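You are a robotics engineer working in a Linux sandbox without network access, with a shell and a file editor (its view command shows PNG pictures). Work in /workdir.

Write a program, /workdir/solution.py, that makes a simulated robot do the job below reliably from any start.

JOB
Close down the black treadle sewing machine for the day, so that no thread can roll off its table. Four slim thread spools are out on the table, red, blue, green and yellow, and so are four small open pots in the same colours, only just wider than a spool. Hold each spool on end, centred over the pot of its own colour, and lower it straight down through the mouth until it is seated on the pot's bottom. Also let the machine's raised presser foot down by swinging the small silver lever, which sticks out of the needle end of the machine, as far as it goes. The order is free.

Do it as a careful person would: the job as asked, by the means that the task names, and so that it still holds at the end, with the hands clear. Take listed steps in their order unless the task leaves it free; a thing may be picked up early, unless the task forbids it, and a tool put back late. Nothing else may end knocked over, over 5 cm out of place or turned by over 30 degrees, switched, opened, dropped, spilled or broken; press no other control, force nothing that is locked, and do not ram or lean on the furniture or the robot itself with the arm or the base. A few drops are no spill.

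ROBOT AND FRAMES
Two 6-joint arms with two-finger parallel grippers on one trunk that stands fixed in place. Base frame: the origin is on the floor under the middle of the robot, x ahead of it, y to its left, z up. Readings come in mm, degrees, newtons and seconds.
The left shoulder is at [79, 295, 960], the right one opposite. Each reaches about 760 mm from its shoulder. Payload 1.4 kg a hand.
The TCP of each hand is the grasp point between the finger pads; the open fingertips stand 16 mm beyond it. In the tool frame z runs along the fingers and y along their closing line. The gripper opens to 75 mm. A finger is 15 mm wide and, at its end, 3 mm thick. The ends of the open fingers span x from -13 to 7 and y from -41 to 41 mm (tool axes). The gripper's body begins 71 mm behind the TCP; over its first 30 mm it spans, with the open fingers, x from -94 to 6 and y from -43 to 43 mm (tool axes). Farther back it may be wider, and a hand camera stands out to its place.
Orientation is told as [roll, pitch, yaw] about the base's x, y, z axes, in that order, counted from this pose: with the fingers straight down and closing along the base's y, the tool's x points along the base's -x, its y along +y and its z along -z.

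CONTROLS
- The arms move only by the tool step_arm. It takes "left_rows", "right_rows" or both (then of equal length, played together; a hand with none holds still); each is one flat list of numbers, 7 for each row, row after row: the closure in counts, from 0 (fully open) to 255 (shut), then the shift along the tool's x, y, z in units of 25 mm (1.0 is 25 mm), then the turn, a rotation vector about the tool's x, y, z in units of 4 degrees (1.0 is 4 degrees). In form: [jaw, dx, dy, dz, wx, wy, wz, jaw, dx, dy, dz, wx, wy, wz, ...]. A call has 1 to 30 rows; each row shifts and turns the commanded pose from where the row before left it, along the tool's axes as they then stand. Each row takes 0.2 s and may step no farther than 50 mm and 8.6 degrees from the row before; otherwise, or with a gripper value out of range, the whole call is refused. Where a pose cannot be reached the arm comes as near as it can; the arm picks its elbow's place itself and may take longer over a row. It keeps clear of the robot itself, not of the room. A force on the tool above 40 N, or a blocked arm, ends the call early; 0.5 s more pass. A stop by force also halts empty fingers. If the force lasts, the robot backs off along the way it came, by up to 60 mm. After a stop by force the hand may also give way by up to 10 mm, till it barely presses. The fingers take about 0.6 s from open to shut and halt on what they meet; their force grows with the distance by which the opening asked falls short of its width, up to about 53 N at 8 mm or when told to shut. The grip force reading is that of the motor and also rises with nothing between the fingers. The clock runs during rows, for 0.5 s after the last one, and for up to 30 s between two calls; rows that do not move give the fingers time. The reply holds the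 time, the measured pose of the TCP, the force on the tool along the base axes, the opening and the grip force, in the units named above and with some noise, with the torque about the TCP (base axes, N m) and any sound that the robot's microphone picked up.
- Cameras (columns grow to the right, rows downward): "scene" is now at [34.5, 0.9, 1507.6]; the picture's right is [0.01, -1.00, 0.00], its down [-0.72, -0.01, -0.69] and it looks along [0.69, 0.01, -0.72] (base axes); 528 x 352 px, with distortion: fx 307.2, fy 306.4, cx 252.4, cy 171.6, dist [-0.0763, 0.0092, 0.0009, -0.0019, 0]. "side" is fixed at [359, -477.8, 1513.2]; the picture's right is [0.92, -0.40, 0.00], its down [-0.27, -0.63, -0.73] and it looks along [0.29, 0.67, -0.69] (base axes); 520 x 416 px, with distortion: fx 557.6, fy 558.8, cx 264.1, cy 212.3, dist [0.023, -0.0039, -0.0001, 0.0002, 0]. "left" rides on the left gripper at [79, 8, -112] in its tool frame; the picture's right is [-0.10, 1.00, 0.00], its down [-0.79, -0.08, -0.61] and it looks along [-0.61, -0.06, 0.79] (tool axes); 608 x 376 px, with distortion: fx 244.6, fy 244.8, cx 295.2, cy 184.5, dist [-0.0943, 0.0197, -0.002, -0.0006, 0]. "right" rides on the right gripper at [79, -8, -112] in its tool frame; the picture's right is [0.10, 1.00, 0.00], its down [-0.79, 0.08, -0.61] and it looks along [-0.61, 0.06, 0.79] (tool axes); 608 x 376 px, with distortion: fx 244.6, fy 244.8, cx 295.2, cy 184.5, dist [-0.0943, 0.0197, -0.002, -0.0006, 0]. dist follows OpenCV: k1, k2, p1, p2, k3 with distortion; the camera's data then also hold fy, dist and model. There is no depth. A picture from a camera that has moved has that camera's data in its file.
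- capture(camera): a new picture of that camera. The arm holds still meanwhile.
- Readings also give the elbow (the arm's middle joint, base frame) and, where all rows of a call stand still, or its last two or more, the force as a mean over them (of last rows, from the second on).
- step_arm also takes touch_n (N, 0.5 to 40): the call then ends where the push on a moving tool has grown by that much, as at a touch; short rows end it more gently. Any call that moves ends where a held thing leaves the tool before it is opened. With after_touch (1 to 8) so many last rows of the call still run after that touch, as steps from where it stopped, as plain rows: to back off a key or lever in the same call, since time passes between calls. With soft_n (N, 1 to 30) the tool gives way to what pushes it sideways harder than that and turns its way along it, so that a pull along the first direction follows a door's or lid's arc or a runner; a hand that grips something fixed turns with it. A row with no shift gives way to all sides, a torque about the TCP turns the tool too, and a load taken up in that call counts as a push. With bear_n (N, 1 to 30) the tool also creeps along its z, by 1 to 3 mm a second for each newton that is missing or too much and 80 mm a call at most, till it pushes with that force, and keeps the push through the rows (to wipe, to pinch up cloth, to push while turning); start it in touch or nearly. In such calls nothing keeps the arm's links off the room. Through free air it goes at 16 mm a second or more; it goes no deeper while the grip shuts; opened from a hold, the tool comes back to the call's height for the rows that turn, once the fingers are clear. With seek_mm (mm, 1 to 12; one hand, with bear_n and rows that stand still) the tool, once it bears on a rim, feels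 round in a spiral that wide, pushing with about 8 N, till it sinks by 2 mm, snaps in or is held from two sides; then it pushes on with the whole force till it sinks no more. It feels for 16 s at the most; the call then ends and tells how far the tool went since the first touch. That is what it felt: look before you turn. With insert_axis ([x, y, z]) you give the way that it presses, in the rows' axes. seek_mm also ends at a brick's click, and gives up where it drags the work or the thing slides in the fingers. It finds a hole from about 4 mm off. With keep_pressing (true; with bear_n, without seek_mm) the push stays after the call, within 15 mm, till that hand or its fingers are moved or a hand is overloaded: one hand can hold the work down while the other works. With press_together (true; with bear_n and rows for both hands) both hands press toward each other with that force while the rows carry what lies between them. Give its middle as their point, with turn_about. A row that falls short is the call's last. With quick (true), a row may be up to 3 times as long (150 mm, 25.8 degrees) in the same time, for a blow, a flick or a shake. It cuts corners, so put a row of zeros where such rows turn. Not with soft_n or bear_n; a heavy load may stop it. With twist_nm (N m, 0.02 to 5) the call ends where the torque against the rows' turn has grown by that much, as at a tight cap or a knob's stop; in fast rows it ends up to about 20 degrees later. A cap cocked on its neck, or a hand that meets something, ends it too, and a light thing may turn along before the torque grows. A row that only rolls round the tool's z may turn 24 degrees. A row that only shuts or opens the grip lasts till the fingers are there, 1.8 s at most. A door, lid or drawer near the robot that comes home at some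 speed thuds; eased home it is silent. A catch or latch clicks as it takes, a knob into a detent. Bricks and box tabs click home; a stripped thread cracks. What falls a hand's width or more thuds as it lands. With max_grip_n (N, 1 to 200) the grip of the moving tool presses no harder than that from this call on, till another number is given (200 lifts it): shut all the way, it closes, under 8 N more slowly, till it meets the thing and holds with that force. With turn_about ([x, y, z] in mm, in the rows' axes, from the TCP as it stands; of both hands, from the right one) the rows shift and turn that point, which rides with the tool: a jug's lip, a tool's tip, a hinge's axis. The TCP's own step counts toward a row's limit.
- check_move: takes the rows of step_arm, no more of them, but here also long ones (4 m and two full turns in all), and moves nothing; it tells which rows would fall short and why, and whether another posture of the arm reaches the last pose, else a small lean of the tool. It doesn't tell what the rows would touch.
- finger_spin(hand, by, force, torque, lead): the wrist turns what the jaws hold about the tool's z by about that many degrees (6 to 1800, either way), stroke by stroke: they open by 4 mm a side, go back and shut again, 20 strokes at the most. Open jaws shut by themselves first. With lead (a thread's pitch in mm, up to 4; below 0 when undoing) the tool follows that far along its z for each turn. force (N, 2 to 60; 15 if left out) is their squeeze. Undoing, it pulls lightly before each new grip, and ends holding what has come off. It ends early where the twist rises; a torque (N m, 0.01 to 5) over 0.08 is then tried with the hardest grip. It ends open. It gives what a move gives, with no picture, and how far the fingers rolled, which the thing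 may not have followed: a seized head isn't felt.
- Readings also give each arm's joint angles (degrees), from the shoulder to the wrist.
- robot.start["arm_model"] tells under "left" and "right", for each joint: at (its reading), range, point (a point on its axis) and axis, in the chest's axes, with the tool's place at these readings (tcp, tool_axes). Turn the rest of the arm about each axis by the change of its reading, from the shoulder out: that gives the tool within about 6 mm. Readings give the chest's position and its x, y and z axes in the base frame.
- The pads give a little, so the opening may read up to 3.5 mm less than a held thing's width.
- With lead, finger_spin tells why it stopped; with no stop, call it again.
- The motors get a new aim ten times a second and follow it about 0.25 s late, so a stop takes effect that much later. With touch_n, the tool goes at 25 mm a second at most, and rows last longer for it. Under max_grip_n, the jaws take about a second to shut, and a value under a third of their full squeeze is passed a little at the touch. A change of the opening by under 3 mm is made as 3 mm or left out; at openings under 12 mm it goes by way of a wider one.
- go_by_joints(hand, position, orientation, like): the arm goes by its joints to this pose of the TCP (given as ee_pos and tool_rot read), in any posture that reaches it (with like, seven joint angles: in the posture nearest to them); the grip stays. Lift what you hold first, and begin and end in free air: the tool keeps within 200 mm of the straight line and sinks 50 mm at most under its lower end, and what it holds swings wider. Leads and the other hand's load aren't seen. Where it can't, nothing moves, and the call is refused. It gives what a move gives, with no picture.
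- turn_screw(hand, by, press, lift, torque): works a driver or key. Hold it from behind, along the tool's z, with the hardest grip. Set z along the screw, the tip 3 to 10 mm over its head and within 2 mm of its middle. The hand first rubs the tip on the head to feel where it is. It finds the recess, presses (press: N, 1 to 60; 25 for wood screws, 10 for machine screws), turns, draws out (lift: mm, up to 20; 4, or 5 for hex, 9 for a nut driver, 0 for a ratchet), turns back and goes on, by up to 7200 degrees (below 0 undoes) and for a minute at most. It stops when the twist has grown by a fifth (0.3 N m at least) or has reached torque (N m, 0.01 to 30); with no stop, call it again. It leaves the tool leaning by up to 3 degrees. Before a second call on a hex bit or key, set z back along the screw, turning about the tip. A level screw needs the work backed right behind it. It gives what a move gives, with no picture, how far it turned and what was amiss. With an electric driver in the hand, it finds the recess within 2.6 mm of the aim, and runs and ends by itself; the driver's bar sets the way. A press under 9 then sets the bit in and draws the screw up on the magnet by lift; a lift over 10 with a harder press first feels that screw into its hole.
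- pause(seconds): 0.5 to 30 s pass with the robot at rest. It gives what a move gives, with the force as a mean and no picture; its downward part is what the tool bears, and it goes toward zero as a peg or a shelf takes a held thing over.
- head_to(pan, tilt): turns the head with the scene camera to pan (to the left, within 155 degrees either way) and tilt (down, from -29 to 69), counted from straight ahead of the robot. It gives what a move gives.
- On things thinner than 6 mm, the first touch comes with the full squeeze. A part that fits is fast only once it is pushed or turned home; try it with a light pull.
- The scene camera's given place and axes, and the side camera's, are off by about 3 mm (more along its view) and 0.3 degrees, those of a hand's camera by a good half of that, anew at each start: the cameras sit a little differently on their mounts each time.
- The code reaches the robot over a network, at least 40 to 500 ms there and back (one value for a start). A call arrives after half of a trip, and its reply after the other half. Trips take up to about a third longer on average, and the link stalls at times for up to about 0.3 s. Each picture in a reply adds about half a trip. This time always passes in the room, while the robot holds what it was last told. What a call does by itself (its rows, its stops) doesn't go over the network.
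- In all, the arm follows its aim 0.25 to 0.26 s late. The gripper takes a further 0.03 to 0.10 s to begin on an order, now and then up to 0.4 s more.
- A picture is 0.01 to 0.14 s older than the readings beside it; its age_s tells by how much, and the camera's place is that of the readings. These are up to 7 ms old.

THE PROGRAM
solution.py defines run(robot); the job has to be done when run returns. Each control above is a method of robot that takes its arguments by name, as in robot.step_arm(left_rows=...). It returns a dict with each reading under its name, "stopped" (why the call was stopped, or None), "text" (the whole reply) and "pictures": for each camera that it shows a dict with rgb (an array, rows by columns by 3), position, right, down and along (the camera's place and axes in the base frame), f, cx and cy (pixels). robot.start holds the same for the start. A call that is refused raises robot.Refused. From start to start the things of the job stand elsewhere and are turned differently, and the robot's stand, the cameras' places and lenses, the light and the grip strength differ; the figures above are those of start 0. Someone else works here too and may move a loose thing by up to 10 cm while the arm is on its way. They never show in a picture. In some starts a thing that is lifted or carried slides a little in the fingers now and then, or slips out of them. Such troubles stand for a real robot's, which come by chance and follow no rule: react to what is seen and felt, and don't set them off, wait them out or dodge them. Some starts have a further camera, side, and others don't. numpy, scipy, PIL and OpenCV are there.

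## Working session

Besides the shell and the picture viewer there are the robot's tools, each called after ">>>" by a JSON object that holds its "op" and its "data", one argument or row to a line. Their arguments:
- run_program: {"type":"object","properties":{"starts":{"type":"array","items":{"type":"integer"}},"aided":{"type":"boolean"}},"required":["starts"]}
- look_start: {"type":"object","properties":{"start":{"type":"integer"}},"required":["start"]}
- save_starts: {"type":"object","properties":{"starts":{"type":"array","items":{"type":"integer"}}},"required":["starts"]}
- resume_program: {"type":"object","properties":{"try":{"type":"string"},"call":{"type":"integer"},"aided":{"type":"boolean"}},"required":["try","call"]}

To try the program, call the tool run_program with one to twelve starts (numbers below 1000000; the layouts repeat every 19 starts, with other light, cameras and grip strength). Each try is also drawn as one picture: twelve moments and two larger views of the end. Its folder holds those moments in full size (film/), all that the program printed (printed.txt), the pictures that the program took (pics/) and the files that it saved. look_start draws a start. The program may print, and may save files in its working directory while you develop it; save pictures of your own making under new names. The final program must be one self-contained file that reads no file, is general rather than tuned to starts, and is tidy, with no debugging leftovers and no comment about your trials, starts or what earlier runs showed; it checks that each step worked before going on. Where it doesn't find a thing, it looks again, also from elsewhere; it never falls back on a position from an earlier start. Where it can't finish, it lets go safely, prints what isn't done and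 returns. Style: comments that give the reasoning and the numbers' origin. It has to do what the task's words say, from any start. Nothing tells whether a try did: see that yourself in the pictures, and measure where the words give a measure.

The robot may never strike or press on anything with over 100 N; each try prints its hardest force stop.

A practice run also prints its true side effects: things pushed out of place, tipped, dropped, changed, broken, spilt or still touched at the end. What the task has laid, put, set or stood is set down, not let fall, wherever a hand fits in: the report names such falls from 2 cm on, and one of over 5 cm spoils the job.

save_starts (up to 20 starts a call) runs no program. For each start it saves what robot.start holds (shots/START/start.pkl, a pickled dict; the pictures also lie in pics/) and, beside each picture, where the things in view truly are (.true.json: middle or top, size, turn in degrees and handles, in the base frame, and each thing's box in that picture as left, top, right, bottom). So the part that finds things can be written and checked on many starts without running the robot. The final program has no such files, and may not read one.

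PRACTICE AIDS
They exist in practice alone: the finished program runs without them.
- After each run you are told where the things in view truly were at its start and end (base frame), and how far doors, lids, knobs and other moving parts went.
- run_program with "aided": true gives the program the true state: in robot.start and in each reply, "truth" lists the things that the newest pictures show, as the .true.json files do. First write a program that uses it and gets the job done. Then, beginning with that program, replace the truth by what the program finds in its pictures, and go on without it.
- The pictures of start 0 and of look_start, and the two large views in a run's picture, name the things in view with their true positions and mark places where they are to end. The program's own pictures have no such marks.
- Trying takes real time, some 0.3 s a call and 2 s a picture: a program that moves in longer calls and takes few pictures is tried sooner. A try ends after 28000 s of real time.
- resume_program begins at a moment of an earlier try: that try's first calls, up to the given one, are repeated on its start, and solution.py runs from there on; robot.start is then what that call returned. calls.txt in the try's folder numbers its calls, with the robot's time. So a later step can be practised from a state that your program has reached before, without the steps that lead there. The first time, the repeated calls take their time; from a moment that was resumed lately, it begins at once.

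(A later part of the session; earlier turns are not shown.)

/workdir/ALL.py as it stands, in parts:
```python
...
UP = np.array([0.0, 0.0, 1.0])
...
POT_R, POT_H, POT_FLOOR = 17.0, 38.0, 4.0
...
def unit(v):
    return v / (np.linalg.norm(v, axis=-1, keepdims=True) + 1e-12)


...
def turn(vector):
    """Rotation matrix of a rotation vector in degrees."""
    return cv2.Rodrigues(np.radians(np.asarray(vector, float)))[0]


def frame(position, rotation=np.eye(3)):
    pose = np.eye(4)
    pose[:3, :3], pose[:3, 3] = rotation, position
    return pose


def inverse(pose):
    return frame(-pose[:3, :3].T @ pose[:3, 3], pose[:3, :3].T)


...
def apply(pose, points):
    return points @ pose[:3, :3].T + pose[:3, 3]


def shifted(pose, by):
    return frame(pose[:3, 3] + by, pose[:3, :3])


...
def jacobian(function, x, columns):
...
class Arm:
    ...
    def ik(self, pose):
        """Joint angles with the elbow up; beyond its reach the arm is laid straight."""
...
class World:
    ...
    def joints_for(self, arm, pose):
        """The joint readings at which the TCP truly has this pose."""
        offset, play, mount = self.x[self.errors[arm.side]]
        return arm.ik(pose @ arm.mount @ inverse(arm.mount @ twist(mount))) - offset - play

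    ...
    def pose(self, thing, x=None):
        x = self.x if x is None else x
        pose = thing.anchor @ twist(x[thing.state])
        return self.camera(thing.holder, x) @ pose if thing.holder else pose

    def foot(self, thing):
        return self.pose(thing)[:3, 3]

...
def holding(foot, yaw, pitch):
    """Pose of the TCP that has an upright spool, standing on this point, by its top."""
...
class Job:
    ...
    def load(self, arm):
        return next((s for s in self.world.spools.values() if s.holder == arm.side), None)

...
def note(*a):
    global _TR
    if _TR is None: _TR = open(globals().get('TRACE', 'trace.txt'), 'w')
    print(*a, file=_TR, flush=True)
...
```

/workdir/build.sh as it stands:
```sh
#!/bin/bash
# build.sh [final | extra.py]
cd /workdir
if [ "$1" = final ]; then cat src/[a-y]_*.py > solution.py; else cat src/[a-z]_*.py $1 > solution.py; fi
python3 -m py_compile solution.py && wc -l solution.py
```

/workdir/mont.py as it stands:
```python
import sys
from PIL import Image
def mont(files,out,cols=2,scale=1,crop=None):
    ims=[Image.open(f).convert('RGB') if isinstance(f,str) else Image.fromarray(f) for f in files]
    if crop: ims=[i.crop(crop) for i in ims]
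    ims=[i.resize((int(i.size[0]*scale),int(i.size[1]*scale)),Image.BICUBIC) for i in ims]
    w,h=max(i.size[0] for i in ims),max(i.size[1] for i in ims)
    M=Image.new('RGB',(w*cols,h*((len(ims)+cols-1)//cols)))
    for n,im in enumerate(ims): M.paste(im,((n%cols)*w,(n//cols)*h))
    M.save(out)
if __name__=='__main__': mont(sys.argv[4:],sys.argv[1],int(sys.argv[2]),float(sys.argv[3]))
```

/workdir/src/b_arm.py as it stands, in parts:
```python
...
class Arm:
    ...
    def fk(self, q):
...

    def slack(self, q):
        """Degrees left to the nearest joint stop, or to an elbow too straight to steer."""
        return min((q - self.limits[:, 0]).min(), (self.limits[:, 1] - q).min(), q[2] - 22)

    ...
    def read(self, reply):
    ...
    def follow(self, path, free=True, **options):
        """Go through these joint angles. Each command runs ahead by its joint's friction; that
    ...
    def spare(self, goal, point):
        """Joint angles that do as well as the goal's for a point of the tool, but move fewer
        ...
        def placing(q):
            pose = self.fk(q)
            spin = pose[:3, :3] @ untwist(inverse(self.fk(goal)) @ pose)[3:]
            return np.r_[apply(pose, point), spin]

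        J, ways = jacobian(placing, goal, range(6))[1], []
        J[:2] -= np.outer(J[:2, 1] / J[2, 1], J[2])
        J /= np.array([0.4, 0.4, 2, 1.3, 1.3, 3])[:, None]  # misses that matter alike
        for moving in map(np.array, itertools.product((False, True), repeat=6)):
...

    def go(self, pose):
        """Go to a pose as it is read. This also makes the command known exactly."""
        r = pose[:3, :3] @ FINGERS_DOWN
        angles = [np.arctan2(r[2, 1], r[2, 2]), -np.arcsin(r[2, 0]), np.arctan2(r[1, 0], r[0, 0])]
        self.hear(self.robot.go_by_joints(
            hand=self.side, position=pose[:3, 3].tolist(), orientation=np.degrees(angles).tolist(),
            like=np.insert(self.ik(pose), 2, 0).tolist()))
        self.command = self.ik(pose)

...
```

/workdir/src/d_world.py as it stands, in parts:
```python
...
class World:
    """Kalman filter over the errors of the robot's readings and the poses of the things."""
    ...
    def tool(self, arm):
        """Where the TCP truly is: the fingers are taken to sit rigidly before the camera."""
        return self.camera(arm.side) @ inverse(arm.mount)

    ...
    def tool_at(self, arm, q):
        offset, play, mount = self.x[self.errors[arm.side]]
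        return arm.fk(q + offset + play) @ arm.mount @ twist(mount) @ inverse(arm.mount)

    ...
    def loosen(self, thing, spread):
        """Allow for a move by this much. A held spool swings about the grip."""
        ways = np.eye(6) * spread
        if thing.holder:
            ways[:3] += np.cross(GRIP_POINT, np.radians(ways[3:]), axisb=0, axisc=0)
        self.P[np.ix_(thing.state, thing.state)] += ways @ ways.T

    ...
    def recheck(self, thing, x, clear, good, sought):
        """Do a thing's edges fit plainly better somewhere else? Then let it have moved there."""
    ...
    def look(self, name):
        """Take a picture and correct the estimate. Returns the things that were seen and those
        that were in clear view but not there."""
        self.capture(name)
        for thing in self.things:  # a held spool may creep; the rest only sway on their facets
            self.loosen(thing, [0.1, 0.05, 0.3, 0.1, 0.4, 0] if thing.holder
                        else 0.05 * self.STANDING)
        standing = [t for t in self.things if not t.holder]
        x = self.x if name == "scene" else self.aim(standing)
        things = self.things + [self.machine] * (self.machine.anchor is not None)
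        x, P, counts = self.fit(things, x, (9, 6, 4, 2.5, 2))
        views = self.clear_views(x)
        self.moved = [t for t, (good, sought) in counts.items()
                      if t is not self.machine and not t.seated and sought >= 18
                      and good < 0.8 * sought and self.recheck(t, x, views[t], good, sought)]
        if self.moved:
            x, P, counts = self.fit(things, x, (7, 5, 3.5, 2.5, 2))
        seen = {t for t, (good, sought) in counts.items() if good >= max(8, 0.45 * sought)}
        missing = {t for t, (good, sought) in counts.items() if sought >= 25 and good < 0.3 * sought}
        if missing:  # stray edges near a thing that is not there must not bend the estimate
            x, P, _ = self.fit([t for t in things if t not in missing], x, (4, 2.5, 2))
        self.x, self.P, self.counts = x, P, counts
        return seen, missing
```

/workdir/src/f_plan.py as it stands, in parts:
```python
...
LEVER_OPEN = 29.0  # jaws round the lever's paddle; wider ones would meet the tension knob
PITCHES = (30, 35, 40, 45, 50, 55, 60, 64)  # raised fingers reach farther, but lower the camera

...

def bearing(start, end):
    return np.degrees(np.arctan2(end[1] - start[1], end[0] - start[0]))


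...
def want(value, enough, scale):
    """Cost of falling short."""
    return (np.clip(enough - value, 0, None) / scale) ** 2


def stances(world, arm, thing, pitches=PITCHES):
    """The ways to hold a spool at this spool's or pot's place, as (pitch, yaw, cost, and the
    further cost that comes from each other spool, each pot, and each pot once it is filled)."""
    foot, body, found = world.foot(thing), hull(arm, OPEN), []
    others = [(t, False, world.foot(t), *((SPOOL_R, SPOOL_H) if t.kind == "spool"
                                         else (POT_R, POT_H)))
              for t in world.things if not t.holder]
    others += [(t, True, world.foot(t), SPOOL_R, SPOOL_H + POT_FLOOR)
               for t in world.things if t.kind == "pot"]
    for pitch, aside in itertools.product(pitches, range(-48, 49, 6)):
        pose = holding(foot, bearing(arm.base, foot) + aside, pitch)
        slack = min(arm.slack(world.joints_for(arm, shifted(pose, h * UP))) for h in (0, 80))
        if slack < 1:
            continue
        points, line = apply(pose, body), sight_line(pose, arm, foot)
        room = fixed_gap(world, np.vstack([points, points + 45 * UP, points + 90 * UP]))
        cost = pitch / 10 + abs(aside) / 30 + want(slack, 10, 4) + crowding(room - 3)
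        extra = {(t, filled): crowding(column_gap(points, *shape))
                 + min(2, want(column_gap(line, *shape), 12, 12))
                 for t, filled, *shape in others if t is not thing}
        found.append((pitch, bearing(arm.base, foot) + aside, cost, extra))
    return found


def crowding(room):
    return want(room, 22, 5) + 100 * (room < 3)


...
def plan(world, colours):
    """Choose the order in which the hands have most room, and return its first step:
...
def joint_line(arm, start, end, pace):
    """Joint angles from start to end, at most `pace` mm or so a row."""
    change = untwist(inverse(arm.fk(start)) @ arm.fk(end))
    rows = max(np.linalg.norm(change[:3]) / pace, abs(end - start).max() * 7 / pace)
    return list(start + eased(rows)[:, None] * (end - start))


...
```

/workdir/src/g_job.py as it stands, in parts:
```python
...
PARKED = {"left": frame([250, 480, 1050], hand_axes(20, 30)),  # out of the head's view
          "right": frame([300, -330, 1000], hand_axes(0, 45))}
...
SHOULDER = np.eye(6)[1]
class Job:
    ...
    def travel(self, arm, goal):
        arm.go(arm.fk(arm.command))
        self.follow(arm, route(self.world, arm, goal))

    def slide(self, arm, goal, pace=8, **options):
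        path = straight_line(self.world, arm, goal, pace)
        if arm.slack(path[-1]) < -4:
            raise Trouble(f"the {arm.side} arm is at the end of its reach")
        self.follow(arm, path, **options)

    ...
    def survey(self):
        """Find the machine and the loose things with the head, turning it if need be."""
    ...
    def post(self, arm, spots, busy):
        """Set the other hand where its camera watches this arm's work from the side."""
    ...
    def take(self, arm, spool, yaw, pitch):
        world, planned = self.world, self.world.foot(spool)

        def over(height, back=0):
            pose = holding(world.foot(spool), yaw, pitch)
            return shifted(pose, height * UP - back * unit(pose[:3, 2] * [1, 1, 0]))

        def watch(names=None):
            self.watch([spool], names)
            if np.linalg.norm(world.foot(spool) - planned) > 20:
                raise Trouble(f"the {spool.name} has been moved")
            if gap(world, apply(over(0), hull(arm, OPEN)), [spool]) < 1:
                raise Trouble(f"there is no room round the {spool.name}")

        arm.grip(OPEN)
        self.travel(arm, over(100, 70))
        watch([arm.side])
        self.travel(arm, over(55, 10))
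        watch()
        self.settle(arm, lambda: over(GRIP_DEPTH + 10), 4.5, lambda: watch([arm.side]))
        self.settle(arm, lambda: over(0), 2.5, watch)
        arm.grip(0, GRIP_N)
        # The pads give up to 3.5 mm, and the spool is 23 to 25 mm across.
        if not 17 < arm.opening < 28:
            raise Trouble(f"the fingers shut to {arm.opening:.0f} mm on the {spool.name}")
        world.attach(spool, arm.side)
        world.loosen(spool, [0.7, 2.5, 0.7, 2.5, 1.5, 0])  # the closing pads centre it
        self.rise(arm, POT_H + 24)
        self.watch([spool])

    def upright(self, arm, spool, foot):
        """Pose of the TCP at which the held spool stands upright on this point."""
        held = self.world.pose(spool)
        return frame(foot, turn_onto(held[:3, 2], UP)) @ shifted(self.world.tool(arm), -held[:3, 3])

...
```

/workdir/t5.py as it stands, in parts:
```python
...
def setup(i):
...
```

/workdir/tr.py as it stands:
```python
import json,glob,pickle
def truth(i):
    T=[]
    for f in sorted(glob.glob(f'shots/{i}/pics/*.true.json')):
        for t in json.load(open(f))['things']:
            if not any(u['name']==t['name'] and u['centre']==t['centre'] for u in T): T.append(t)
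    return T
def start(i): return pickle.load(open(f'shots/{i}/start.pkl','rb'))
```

```bash
cd /workdir && cat > t18.py <<'EOF'
# true motion of the held spool between two pictures with no move in between
import sys,glob,pickle,numpy as np,os
for d in [d for a in sys.argv[1:] for d in sorted(glob.glob(f'runs/{a}*'))]:
    L=pickle.load(open(d+'/log.pkl','rb')); rows=[]; last=None
    for n,(name,kw,r) in enumerate(L[1:],1):
        if isinstance(r,str): continue
        if name!='capture':
            last=None; S=[s for s in('left','right') if 17<r[s+'_grip_width']<28]; rep=r; continue
        if not S or not r.get('truth'): continue
        T=[t['centre'] for t in r['truth'] if t['name']=='thread spool' and np.linalg.norm(np.array(t['centre'])-rep[S[0]+'_ee_pos'])<40]
        if len(T)!=1: continue
        if last is not None: rows.append([S[0]=='left',rep[S[0]+'_joint angles'][3],np.linalg.norm(np.array(T[0])-last)])
        last=np.array(T[0])
    if not rows: continue
    R=np.array(rows)
    for side in (0,1):
        out=os.path.basename(d).ljust(12)+'RL'[side]
        for lo,hi in ((0,30),(30,40),(40,50),(50,60),(60,80),(80,180)):
            m=(R[:,1]>=lo)&(R[:,1]<hi)&(R[:,0]==side)
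            out+=' q3>%d: '%lo+('%3d %.1f/%.1f'%(m.sum(),R[m,2].mean(),R[m,2].max()) if m.any() else '     -     ')
        if (R[:,0]==side).any(): print(out)
EOF
python3 t18.py 013 014
```

```text
013_start0  R q3>0:  13 0.6/6.0 q3>30:   1 0.0/0.0 q3>40:   1 0.0/0.0 q3>50:      -      q3>60:  45 0.0/1.0 q3>80:  26 0.1/1.0
013_start0  L q3>0:      -      q3>30:      -      q3>40:  12 0.0/0.0 q3>50:   3 0.0/0.0 q3>60:      -      q3>80:  12 0.1/1.0
013_start10 R q3>0:      -      q3>30:      -      q3>40:      -      q3>50:      -      q3>60:   1 0.0/0.0 q3>80:  35 0.0/1.0
013_start10 L q3>0:      -      q3>30:      -      q3>40:   1 0.0/0.0 q3>50:      -      q3>60:  74 0.1/2.0 q3>80:   3 0.3/1.0
013_start4  R q3>0:      -      q3>30:   1 0.0/0.0 q3>40:   1 0.0/0.0 q3>50:   1 0.0/0.0 q3>60:  69 0.0/1.0 q3>80:  17 0.1/1.0
013_start4  L q3>0:      -      q3>30:      -      q3>40:      -      q3>50:      -      q3>60:   1 0.0/0.0 q3>80:   5 0.0/0.0
014_start1  R q3>0:      -      q3>30:   6 0.0/0.0 q3>40:   1 0.0/0.0 q3>50:  24 0.0/1.0 q3>60:  28 0.0/0.0 q3>80:      -     
014_start10 L q3>0:      -      q3>30:      -      q3>40:   4 0.0/0.0 q3>50:  23 0.0/1.0 q3>60:  27 0.0/0.0 q3>80:   1 0.0/0.0
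014_start12 L q3>0:   5 2.4/5.9 q3>30:      -      q3>40:      -      q3>50:   1 0.0/0.0 q3>60:   3 0.0/0.0 q3>80:   1 0.0/0.0
014_start15 L q3>0:   5 2.4/5.7 q3>30:   1 4.2/4.2 q3>40:   1 1.4/1.4 q3>50:      -      q3>60:      -      q3>80:      -     
014_start4  R q3>0:      -      q3>30:      -      q3>40:      -      q3>50:   1 0.0/0.0 q3>60:  15 0.1/1.0 q3>80:  36 0.0/1.0
```

```bash
cd /workdir && cat t5.py; cat lib.py | head -60
```

```text
from lib import *
import an2,sys
def setup(i):
    s=tr.start(i)
    class Rb:
        start=s
    rb=Rb(); arms={k:Arm(rb,k) for k in('left','right')}; w=World(rb,arms); arms['left'].partner=arms['right']; arms['right'].partner=arms['left']; T=tr.truth(i)
    lv=[t for t in T if 'lever' in t['name']][0]
    M=frame(np.r_[lv['pivot'][:2],760],turn([0,0,np.degrees(np.arctan2(lv['axis'][1],lv['axis'][0]))]))
    w.place(w.machine,M,[5,5,0,0,0,2]); w.jar=apply(M,np.array([317,-223,0.]))
    for c,k,f,_ in an2.objects(i): w.place((w.spools if k=='spool' else w.pots)[c],frame(f),w.STANDING)
    return w
if __name__=='__main__':
  for i in range(19):
    w=setup(i); left=list(COLOURS); o=[]; t0=time.time()
    while left:
        try: c,arm,p,y1,y2=plan(w,left)
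        except Trouble as e: o.append(str(e)); break
        sp,pt=w.spools[c],w.pots[c]; other=[a for a in w.arms.values() if a is not arm][0]
        P=[holding(w.foot(sp),y1,p),holding(w.foot(pt),y2,p)]
        g=[gap(w,apply(q,hull(arm,OPEN)),(sp,)) if k==0 else gap(w,apply(q,hull(arm,OPEN)),(sp,pt)) for k,q in enumerate(P)]
        lo=lookout(w,other,[w.foot(sp),w.foot(pt)],P)
        o.append('%s%s p%d g%d/%d s%d lo%s'%(c[0],arm.side[0].upper(),p,*g,min(arm.slack(arm.ik(q)) for q in P),'-' if lo is None else '%d/%d'%(np.linalg.norm(apply(lo,LENS[other.side])-w.foot(pt)),np.degrees(np.arccos(lo[:3,1]@P[1][:3,1])))))
        w.place(sp,shifted(w.pose(pt),4*UP),w.STANDING); sp.seated=True; left.remove(c)
    print(i,' | '.join(o),'%.1fs'%(time.time()-t0))
import glob,os
PARTS=sorted(glob.glob('/workdir/src/[a-y]_*.py'))
exec(compile(''.join(open(f).read() for f in PARTS),'all','exec'))
import tr,time,vis
from mont import mont
np.set_printoptions(precision=1,suppress=True,linewidth=200)
```

```bash
cd /workdir && python3 - <<'EOF'
p='src/b_arm.py'; s=open(p).read()
s=s.replace('''        """Degrees left to the nearest joint stop, or to an elbow too straight to steer."""
        return min((q - self.limits[:, 0]).min(), (self.limits[:, 1] - q).min(), q[2] - 22)''','''        """Degrees left to the nearest joint stop, or to an elbow too straight to hold still."""
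        return min((q - self.limits[:, 0]).min(), (self.limits[:, 1] - q).min(), (q[2] - 28) / 2)''')
open(p,'w').write(s)
p='src/f_plan.py'; s=open(p).read()
s=s.replace('''PITCHES =''','''LEAN = 6.0         # as a spool enters its pot, so that the far edge of its foot leads the way
PITCHES =''')
s=s.replace('''def bearing(start, end):''','''def leaning(pose, foot, angle):
    """The pose tipped forward, away from the robot, about the foot of the held spool."""
    return frame(foot, turn(angle * unit(np.cross(UP, pose[:3, 2])))) @ shifted(pose, -foot)


def bearing(start, end):''')
s=s.replace('''        slack = min(arm.slack(world.joints_for(arm, shifted(pose, h * UP))) for h in (0, 80))
''','''        farthest = shifted(leaning(pose, foot, LEAN * (thing.kind == "pot")), 45 * UP)
        slack = min(arm.slack(world.joints_for(arm, p))
                    for p in (pose, shifted(pose, 65 * UP), farthest))
''')
s=s.replace("want(slack, 10, 4) + crowding(room - 3)","want(slack, 13, 3) + crowding(room - 3)")
open(p,'w').write(s)
EOF
sed -i "s/min(arm.slack(arm.ik(q)) for q in P)/min(arm.ik(q)[2] for q in (P[0],shifted(P[0],65*UP),shifted(leaning(P[1],w.foot(pt),LEAN),45*UP)))/" t5.py; OMP_NUM_THREADS=1 python3 t5.py
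```

```text
0 gL p40 g27/27 s51 lo390/108 | bL p30 g25/38 s77 lo423/101 | rL p30 g20/35 s100 lo433/120 | no hand has the reach and the room for the yellow spool and pot 5.4s
1 rL p30 g26/38 s86 lo396/77 | bR p35 g28/27 s52 lo381/79 | gR p40 g23/35 s52 lo445/86 | yR p50 g22/38 s59 lo449/78 5.6s
2 gL p45 g19/30 s50 lo408/92 | rL p30 g36/26 s94 lo391/116 | bL p30 g38/28 s73 lo380/99 | no hand has the reach and the room for the yellow spool and pot 5.0s
3 rL p30 g20/38 s80 lo406/115 | bL p35 g33/33 s53 lo387/83 | yR p55 g25/19 s55 lo415/59 | gR p45 g21/20 s50 lo466/53 5.9s
4 rL p30 g28/38 s74 lo404/99 | bR p45 g29/38 s47 lo373/89 | gR p55 g7/25 s57 lo379/81 | yR p55 g20/25 s46 lo458/75 4.4s
5 gL p45 g19/20 s60 lo408/78 | rL p30 g28/38 s109 lo399/106 | bL p30 g30/28 s64 lo398/79 | yR p55 g25/25 s55 lo457/78 5.5s
6 rL p30 g38/38 s106 lo390/90 | gL p45 g25/30 s57 lo393/106 | bL p30 g33/34 s58 lo402/95 | yR p60 g12/12 s34 lo435/62 5.0s
7 rL p30 g38/38 s92 lo369/98 | bL p30 g24/34 s61 lo400/110 | gL p40 g14/27 s48 lo432/110 | yR p55 g25/25 s44 lo459/77 5.0s
8 gL p40 g19/27 s50 lo404/93 | rL p30 g23/38 s100 lo399/120 | bL p30 g32/31 s58 lo394/95 | yR p60 g12/12 s51 lo473/76 5.4s
9 bL p30 g31/38 s62 lo411/95 | rL p30 g38/30 s95 lo389/101 | gR p55 g17/25 s57 lo384/101 | yR p55 g19/25 s52 lo428/83 5.1s
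10 yR p30 g34/38 s77 lo370/89 | rL p30 g20/20 s67 lo412/69 | bR p40 g29/21 s58 lo364/95 | gR p30 g37/24 s64 lo385/67 7.0s
11 rL p30 g30/34 s87 lo398/75 | gR p40 g24/19 s51 lo402/88 | bL p35 g25/29 s53 lo403/112 | yR p55 g20/25 s57 lo427/80 5.8s
12 gR p30 g38/38 s58 lo398/95 | yR p30 g32/38 s84 lo412/90 | rL p30 g33/38 s49 lo367/91 | bL p35 g35/38 s48 lo393/83 6.7s
13 rL p30 g19/29 s80 lo406/88 | bL p35 g38/24 s61 lo387/99 | gR p45 g38/38 s50 lo382/86 | yR p60 g10/12 s43 lo513/61 5.3s
14 gL p40 g28/29 s58 lo405/93 | bL p30 g38/38 s80 lo392/100 | rL p30 g21/29 s102 lo402/102 | yR p55 g25/25 s58 lo460/81 6.3s
15 rL p30 g20/38 s57 lo398/99 | yR p50 g30/38 s50 lo457/74 | gR p55 g20/24 s58 lo380/83 | bR p45 g38/29 s61 lo451/104 5.5s
16 rL p30 g34/38 s94 lo385/89 | gL p45 g22/25 s56 lo379/88 | bL p30 g38/38 s70 lo384/99 | yR p55 g21/25 s35 lo425/64 5.5s
17 gL p45 g20/22 s52 lo380/108 | rL p30 g34/31 s104 lo398/102 | bL p30 g38/30 s81 lo383/87 | no hand has the reach and the room for the yellow spool and pot 5.4s
18 rL p30 g19/33 s87 lo402/118 | bL p30 g36/33 s63 lo379/103 | gR p50 g32/38 s53 lo369/86 | yR p55 g25/25 s46 lo452/79 5.2s
```

```bash
cd /workdir && cat > t19.py <<'EOF'
from t5 import *
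for i in range(19):
    w=setup(i); o=[]
    for t in (w.spools['yellow'],w.pots['yellow'],w.spools['green'],w.pots['green']):
        f=w.foot(t); o.append('%s%s L%d R%d'%(t.colour[0],t.kind[0],*[np.linalg.norm((f-a.base)[:2]) for a in w.arms.values()]))
    arm=w.arms['right']
    for t in (w.spools['yellow'],w.pots['yellow']):
        f=w.foot(t); o.append(str([int(arm.ik(holding(f,bearing(arm.base,f),p))[2]) for p in (55,60,64)])+' jar %d'%np.linalg.norm(f-w.jar))
    print(i,' | '.join(o))
print(arm.limits)
EOF
python3 t19.py
```

```text
0 ys L728 R621 | yp L763 R711 | gs L584 R659 | gp L588 R593 | [82, 89, 93] jar 134 | [22, 43, 52] jar 112
1 ys L731 R644 | yp L753 R608 | gs L619 R612 | gp L635 R570 | [73, 80, 84] jar 173 | [87, 93, 97] jar 147
2 ys L704 R650 | yp L763 R696 | gs L637 R667 | gp L595 R603 | [70, 77, 82] jar 156 | [43, 54, 61] jar 102
3 ys L753 R669 | yp L682 R573 | gs L615 R636 | gp L626 R546 | [60, 69, 74] jar 159 | [99, 104, 108] jar 216
4 ys L756 R682 | yp L785 R633 | gs L712 R663 | gp L695 R604 | [53, 62, 68] jar 211 | [78, 84, 88] jar 163
5 ys L692 R663 | yp L739 R646 | gs L622 R661 | gp L559 R596 | [64, 72, 77] jar 174 | [72, 79, 83] jar 119
6 ys L733 R714 | yp L740 R677 | gs L624 R662 | gp L601 R584 | [13, 40, 49] jar 154 | [56, 65, 70] jar 121
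7 ys L703 R686 | yp L741 R649 | gs L599 R678 | gp L591 R630 | [50, 60, 66] jar 172 | [71, 78, 82] jar 117
8 ys L668 R695 | yp L736 R669 | gs L612 R665 | gp L586 R605 | [43, 54, 61] jar 223 | [60, 69, 74] jar 124
9 ys L756 R659 | yp L698 R636 | gs L612 R665 | gp L603 R619 | [66, 73, 78] jar 102 | [77, 83, 87] jar 159
10 ys L709 R514 | yp L658 R425 | gs L664 R544 | gp L575 R480 | [117, 122, 125] jar 172 | [140, 145, 147] jar 169
11 ys L751 R658 | yp L726 R605 | gs L636 R614 | gp L585 R548 | [66, 74, 79] jar 156 | [89, 94, 98] jar 172
12 ys L716 R496 | yp L665 R444 | gs L676 R555 | gp L593 R497 | [122, 127, 130] jar 146 | [136, 140, 143] jar 169
13 ys L748 R675 | yp L791 R682 | gs L655 R638 | gp L637 R566 | [57, 66, 71] jar 169 | [53, 62, 68] jar 117
14 ys L654 R666 | yp L680 R599 | gs L603 R637 | gp L552 R571 | [62, 70, 75] jar 222 | [91, 96, 100] jar 180
15 ys L769 R657 | yp L809 R634 | gs L690 R664 | gp L668 R593 | [67, 74, 79] jar 182 | [77, 84, 88] jar 142
16 ys L748 R694 | yp L732 R642 | gs L593 R660 | gp L602 R576 | [43, 55, 62] jar 120 | [74, 80, 85] jar 126
17 ys L690 R657 | yp L748 R706 | gs L631 R647 | gp L579 R625 | [67, 74, 79] jar 174 | [31, 47, 55] jar 128
18 ys L777 R683 | yp L738 R611 | gs L672 R646 | gp L632 R578 | [52, 62, 68] jar 136 | [86, 92, 96] jar 160
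[[-148.  173.]
 [ -88.  118.]
 [   2.  175.]
 [ -88.   88.]
 [   2.  178.]
 [-118.  118.]]
```

```bash
cd /workdir && python3 - <<'EOF'
p='src/b_arm.py'; s=open(p).read()
s=s.replace('''    def slack(self, q):''','''    def heading(self):
        """Directions as rows: outward in the plane of the shoulder and elbow, to the left, up."""
        return turn([0, 0, -self.sign * self.q[0]]).T

    def slack(self, q):''')
s=s.replace('''            return np.r_[apply(pose, point), spin]

        J, ways = jacobian(placing, goal, range(6))[1], []
        J[:2] -= np.outer(J[:2, 1] / J[2, 1], J[2])
        J /= np.array([0.4, 0.4, 2, 1.3, 1.3, 3])[:, None]  # misses that matter alike''','''            return np.r_[self.heading() @ apply(pose, point), spin]

        J, ways = jacobian(placing, goal, range(6))[1], []
        J[0] -= J[0, 1] / J[2, 1] * J[2]
        J /= np.array([0.8, 0.3, 2.5, 1.5, 1.5, 3])[:, None]  # misses that matter alike''')
s=s.replace('''    def go(self, pose):''','''    def nudged(self, point, outward, upward):
        """Joint angles that shift a point of the tool by the shoulder and the elbow alone."""
        J = jacobian(lambda q: self.heading()[::2] @ apply(self.fk(q), point), self.q, (1, 2))[1]
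        return self.q + np.linalg.pinv(J) @ [outward, upward]

    def go(self, pose):''')
open(p,'w').write(s)
p='src/f_plan.py'; s=open(p).read()
s=s.replace('''LEAN = 6.0         # as a spool enters its pot, so that the far edge of its foot leads the way
''','''LEAN = 7.0         # as a spool enters its pot, so that the near edge of its foot leads the way
''')
s=s.replace('''def leaning(pose, foot, angle):
    """The pose tipped forward, away from the robot, about the foot of the held spool."""
    return frame(foot, turn(angle * unit(np.cross(UP, pose[:3, 2])))) @ shifted(pose, -foot)


''','')
s=s.replace('''        farthest = shifted(leaning(pose, foot, LEAN * (thing.kind == "pot")), 45 * UP)
        slack = min(arm.slack(world.joints_for(arm, p))
                    for p in (pose, shifted(pose, 65 * UP), farthest))
''','''        slack = min(arm.slack(world.joints_for(arm, shifted(pose, h * UP))) for h in (0, 65))
''')
open(p,'w').write(s)
p='src/d_world.py'; s=open(p).read()
s=s.replace('''                      if t is not self.machine and not t.seated and sought >= 18
                      and good < 0.8 * sought and self.recheck(t, x, views[t], good, sought)]''','''                      if t is not self.machine and not t.seated and t.holder in (None, name)
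                      and sought >= 18 and good < 0.78 * sought
                      and self.recheck(t, x, views[t], good, sought)]''')
open(p,'w').write(s)
p='src/g_job.py'; s=open(p).read()
s=s.replace("[0.7, 2.5, 0.7, 2.5, 1.5, 0]","[0.7, 2.5, 0.7, 2, 1, 0]")
open(p,'w').write(s)
EOF
sed -i "s/shifted(leaning(P\[1\],w.foot(pt),LEAN),45\*UP)/shifted(P[1],65*UP)/" t5.py; OMP_NUM_THREADS=1 python3 t5.py | sed -E 's/ lo[0-9\/-]+//g'
cat > x.py <<'EOF'
def EXPERIMENT(job):
    self=job; world=job.world
    for side, arm in job.arms.items(): arm.go(PARKED[side])
    job.survey()
    rng=np.random.default_rng(int(world.foot(world.machine)[0]*10))
    far=np.linalg.norm((world.foot(world.pots['yellow'])-job.arms['right'].base)[:2])>660
    for colour in ['yellow']*int(far)+[['green','blue','red'],['blue','red','green'],['red','green','blue']][rng.integers(3)]:
        try: _, arm, pitch, take_yaw, put_yaw = plan(world,[colour]); break
        except Trouble: pass
    spool,pot=world.spools[colour],world.pots[colour]
    spots=[world.foot(spool),world.foot(pot)]
    job.post(arm,spots,[holding(spots[0],take_yaw,pitch),holding(spots[1],put_yaw,pitch)])
    job.take(arm,spool,take_yaw,pitch)
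    above=job.upright(arm,spool,world.foot(pot)+(POT_H+24)*UP)
    spin=frame(world.foot(pot),turn([0,0,put_yaw-bearing([0,0],above[:3,2])]))
    job.travel(arm,spin@shifted(above,-world.foot(pot)))
    watch=lambda names=None: job.watch([],names)
    watch()
    def swing():
        move=world.tool_at(arm,arm.q+SHOULDER)@inverse(world.tool(arm))
        return apply(move,world.foot(spool))-world.foot(spool)
    B=arm.heading(); out,side,_=B
    height=lambda: world.foot(spool)[2]-world.foot(pot)[2]-POT_H
    tip=lambda: apply(inverse(world.tool(arm)),world.foot(spool))
    def state(): return B@(world.foot(spool)-world.foot(pot)-POT_H*UP), np.degrees(B[:2]@world.pose(spool)[:3,2])
    def true():
        T=job.robot.truth; f=lambda n,th: min((t for t in T if t['name']==n),key=lambda t:np.linalg.norm((t['centre']-world.foot(th))[:2]),default=None)
        s,p=f('thread spool',spool),f('bead pot',pot)
        if not s or not p: return '-'
        return '%s %s/%s'%(B@(np.array(s['centre'])-28*world.pose(spool)[:3,2]-p['centre']-19*UP),s.get('tilt'),p.get('tilt'))
    for k in range(14):
        lean=[7,10][k%2]
        off=rng.uniform(-1.5,1.5,2)*[0.5,1]+[2.8,0]
        def on_arc(h): return world.foot(pot)+POT_H*UP+off@B[:2]+(h+1)*swing()/swing()[2]
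        def goal(foot): return frame(foot,turn(-side*(lean+1)))@shifted(job.upright(arm,spool,foot),-foot)
        miss=lambda: np.linalg.norm((world.foot(spool)-on_arc(height()))[:2])
        job.slide(arm,goal(on_arc(7)),pace=6)
        for _ in range(3):
            watch()
            if miss()<1.2 and 3<height()<11: break
            for _ in range(2):
                q=arm.spare(world.joints_for(arm,goal(on_arc(7))),tip())
                job.follow(arm,joint_line(arm,arm.q,q,5))
                if miss()<1.0 and 3<height()<11: break
        cross=B[:2]@(world.foot(spool)-on_arc(height()))+off; p0=world.foot(pot); l0=state()[1]
        job.follow(arm,joint_line(arm,arm.q,arm.q+SHOULDER*(-5-height())/swing()[2],4),free=False)
        world.loosen(pot,0.7*World.STANDING); watch()
        msg='TRIAL %s q3 %d cross %s -> %s T %s'%(l0,arm.q[2],cross,state()[0],true())
        for _ in range(2):
            if height()>-4.5:
                job.follow(arm,joint_line(arm,arm.q,arm.nudged(tip(),-state()[0][0]-5,-6),3),free=False)
                world.loosen(pot,1.0*World.STANDING); watch()
                msg+=' | %s T %s'%(state()[0],true())
                if height()>-2: break
        note(msg,'IN' if height()<-4.5 else 'blocked','pot',B[:2]@(world.foot(pot)-p0))
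        job.slide(arm,shifted(world.tool(arm),(8-height())*UP),pace=6)
        world.loosen(pot,1.0*World.STANDING)
    print(colour,'pitch',pitch)
EOF
./build.sh x.py
```

```text
0 gL p35 g23/38 s53 | bL p30 g25/38 s87 | rL p30 g20/35 s100 | yR p60 g12/12 s38 5.4s
1 rL p30 g26/38 s94 | bR p35 g28/27 s52 | gR p40 g23/35 s52 | yR p50 g22/38 s59 5.4s
2 gL p45 g19/30 s50 | rL p30 g36/26 s101 | bL p30 g38/28 s73 | yR p60 g12/10 s50 5.0s
3 bL p30 g31/32 s55 | rL p30 g20/38 s82 | yR p55 g25/19 s55 | gL p45 g30/20 s55 5.7s
4 rL p30 g28/38 s74 | bR p45 g29/38 s47 | gR p55 g7/25 s57 | yR p55 g20/25 s46 4.2s
5 gL p45 g19/20 s60 | rL p30 g28/38 s109 | bL p30 g30/28 s64 | yR p55 g25/25 s59 5.2s
6 rL p30 g38/38 s106 | gL p45 g25/30 s58 | bL p30 g33/34 s58 | yR p60 g12/12 s34 4.7s
7 rL p30 g38/38 s92 | bL p30 g24/34 s64 | gL p40 g14/26 s53 | yR p55 g25/25 s44 4.7s
8 rL p30 g23/38 s106 | gL p40 g19/22 s52 | bL p30 g32/31 s58 | yR p55 g25/25 s35 4.9s
9 bL p30 g31/38 s62 | rL p30 g38/30 s96 | gR p55 g17/25 s57 | yR p55 g19/25 s52 4.9s
10 yR p30 g34/38 s77 | rL p30 g20/20 s78 | bR p40 g29/21 s58 | gR p30 g37/24 s64 6.6s
11 rL p30 g30/34 s96 | gR p40 g24/19 s51 | bL p35 g25/29 s53 | yR p55 g20/25 s57 5.4s
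12 gR p30 g38/38 s58 | yR p30 g32/38 s84 | rL p30 g33/38 s49 | bL p35 g35/38 s48 6.2s
13 rL p30 g19/29 s89 | bL p35 g38/24 s61 | gR p45 g38/38 s50 | yR p55 g10/20 s46 4.7s
14 gL p40 g28/29 s58 | bL p30 g38/38 s80 | rL p30 g21/29 s102 | yR p55 g25/25 s58 5.7s
15 rL p30 g20/38 s57 | yR p50 g30/38 s51 | gR p55 g20/24 s58 | bL p40 g38/37 s56 4.9s
16 rL p30 g34/38 s94 | gL p40 g28/30 s58 | bL p30 g38/38 s70 | yR p55 g21/25 s35 4.8s
17 gL p45 g20/22 s52 | rL p30 g34/31 s104 | bL p30 g38/30 s81 | yR p60 g12/12 s43 4.9s
18 rL p30 g19/33 s92 | bL p30 g36/33 s73 | gR p50 g32/38 s53 | yR p55 g25/25 s46 4.8s
1653 solution.py
```

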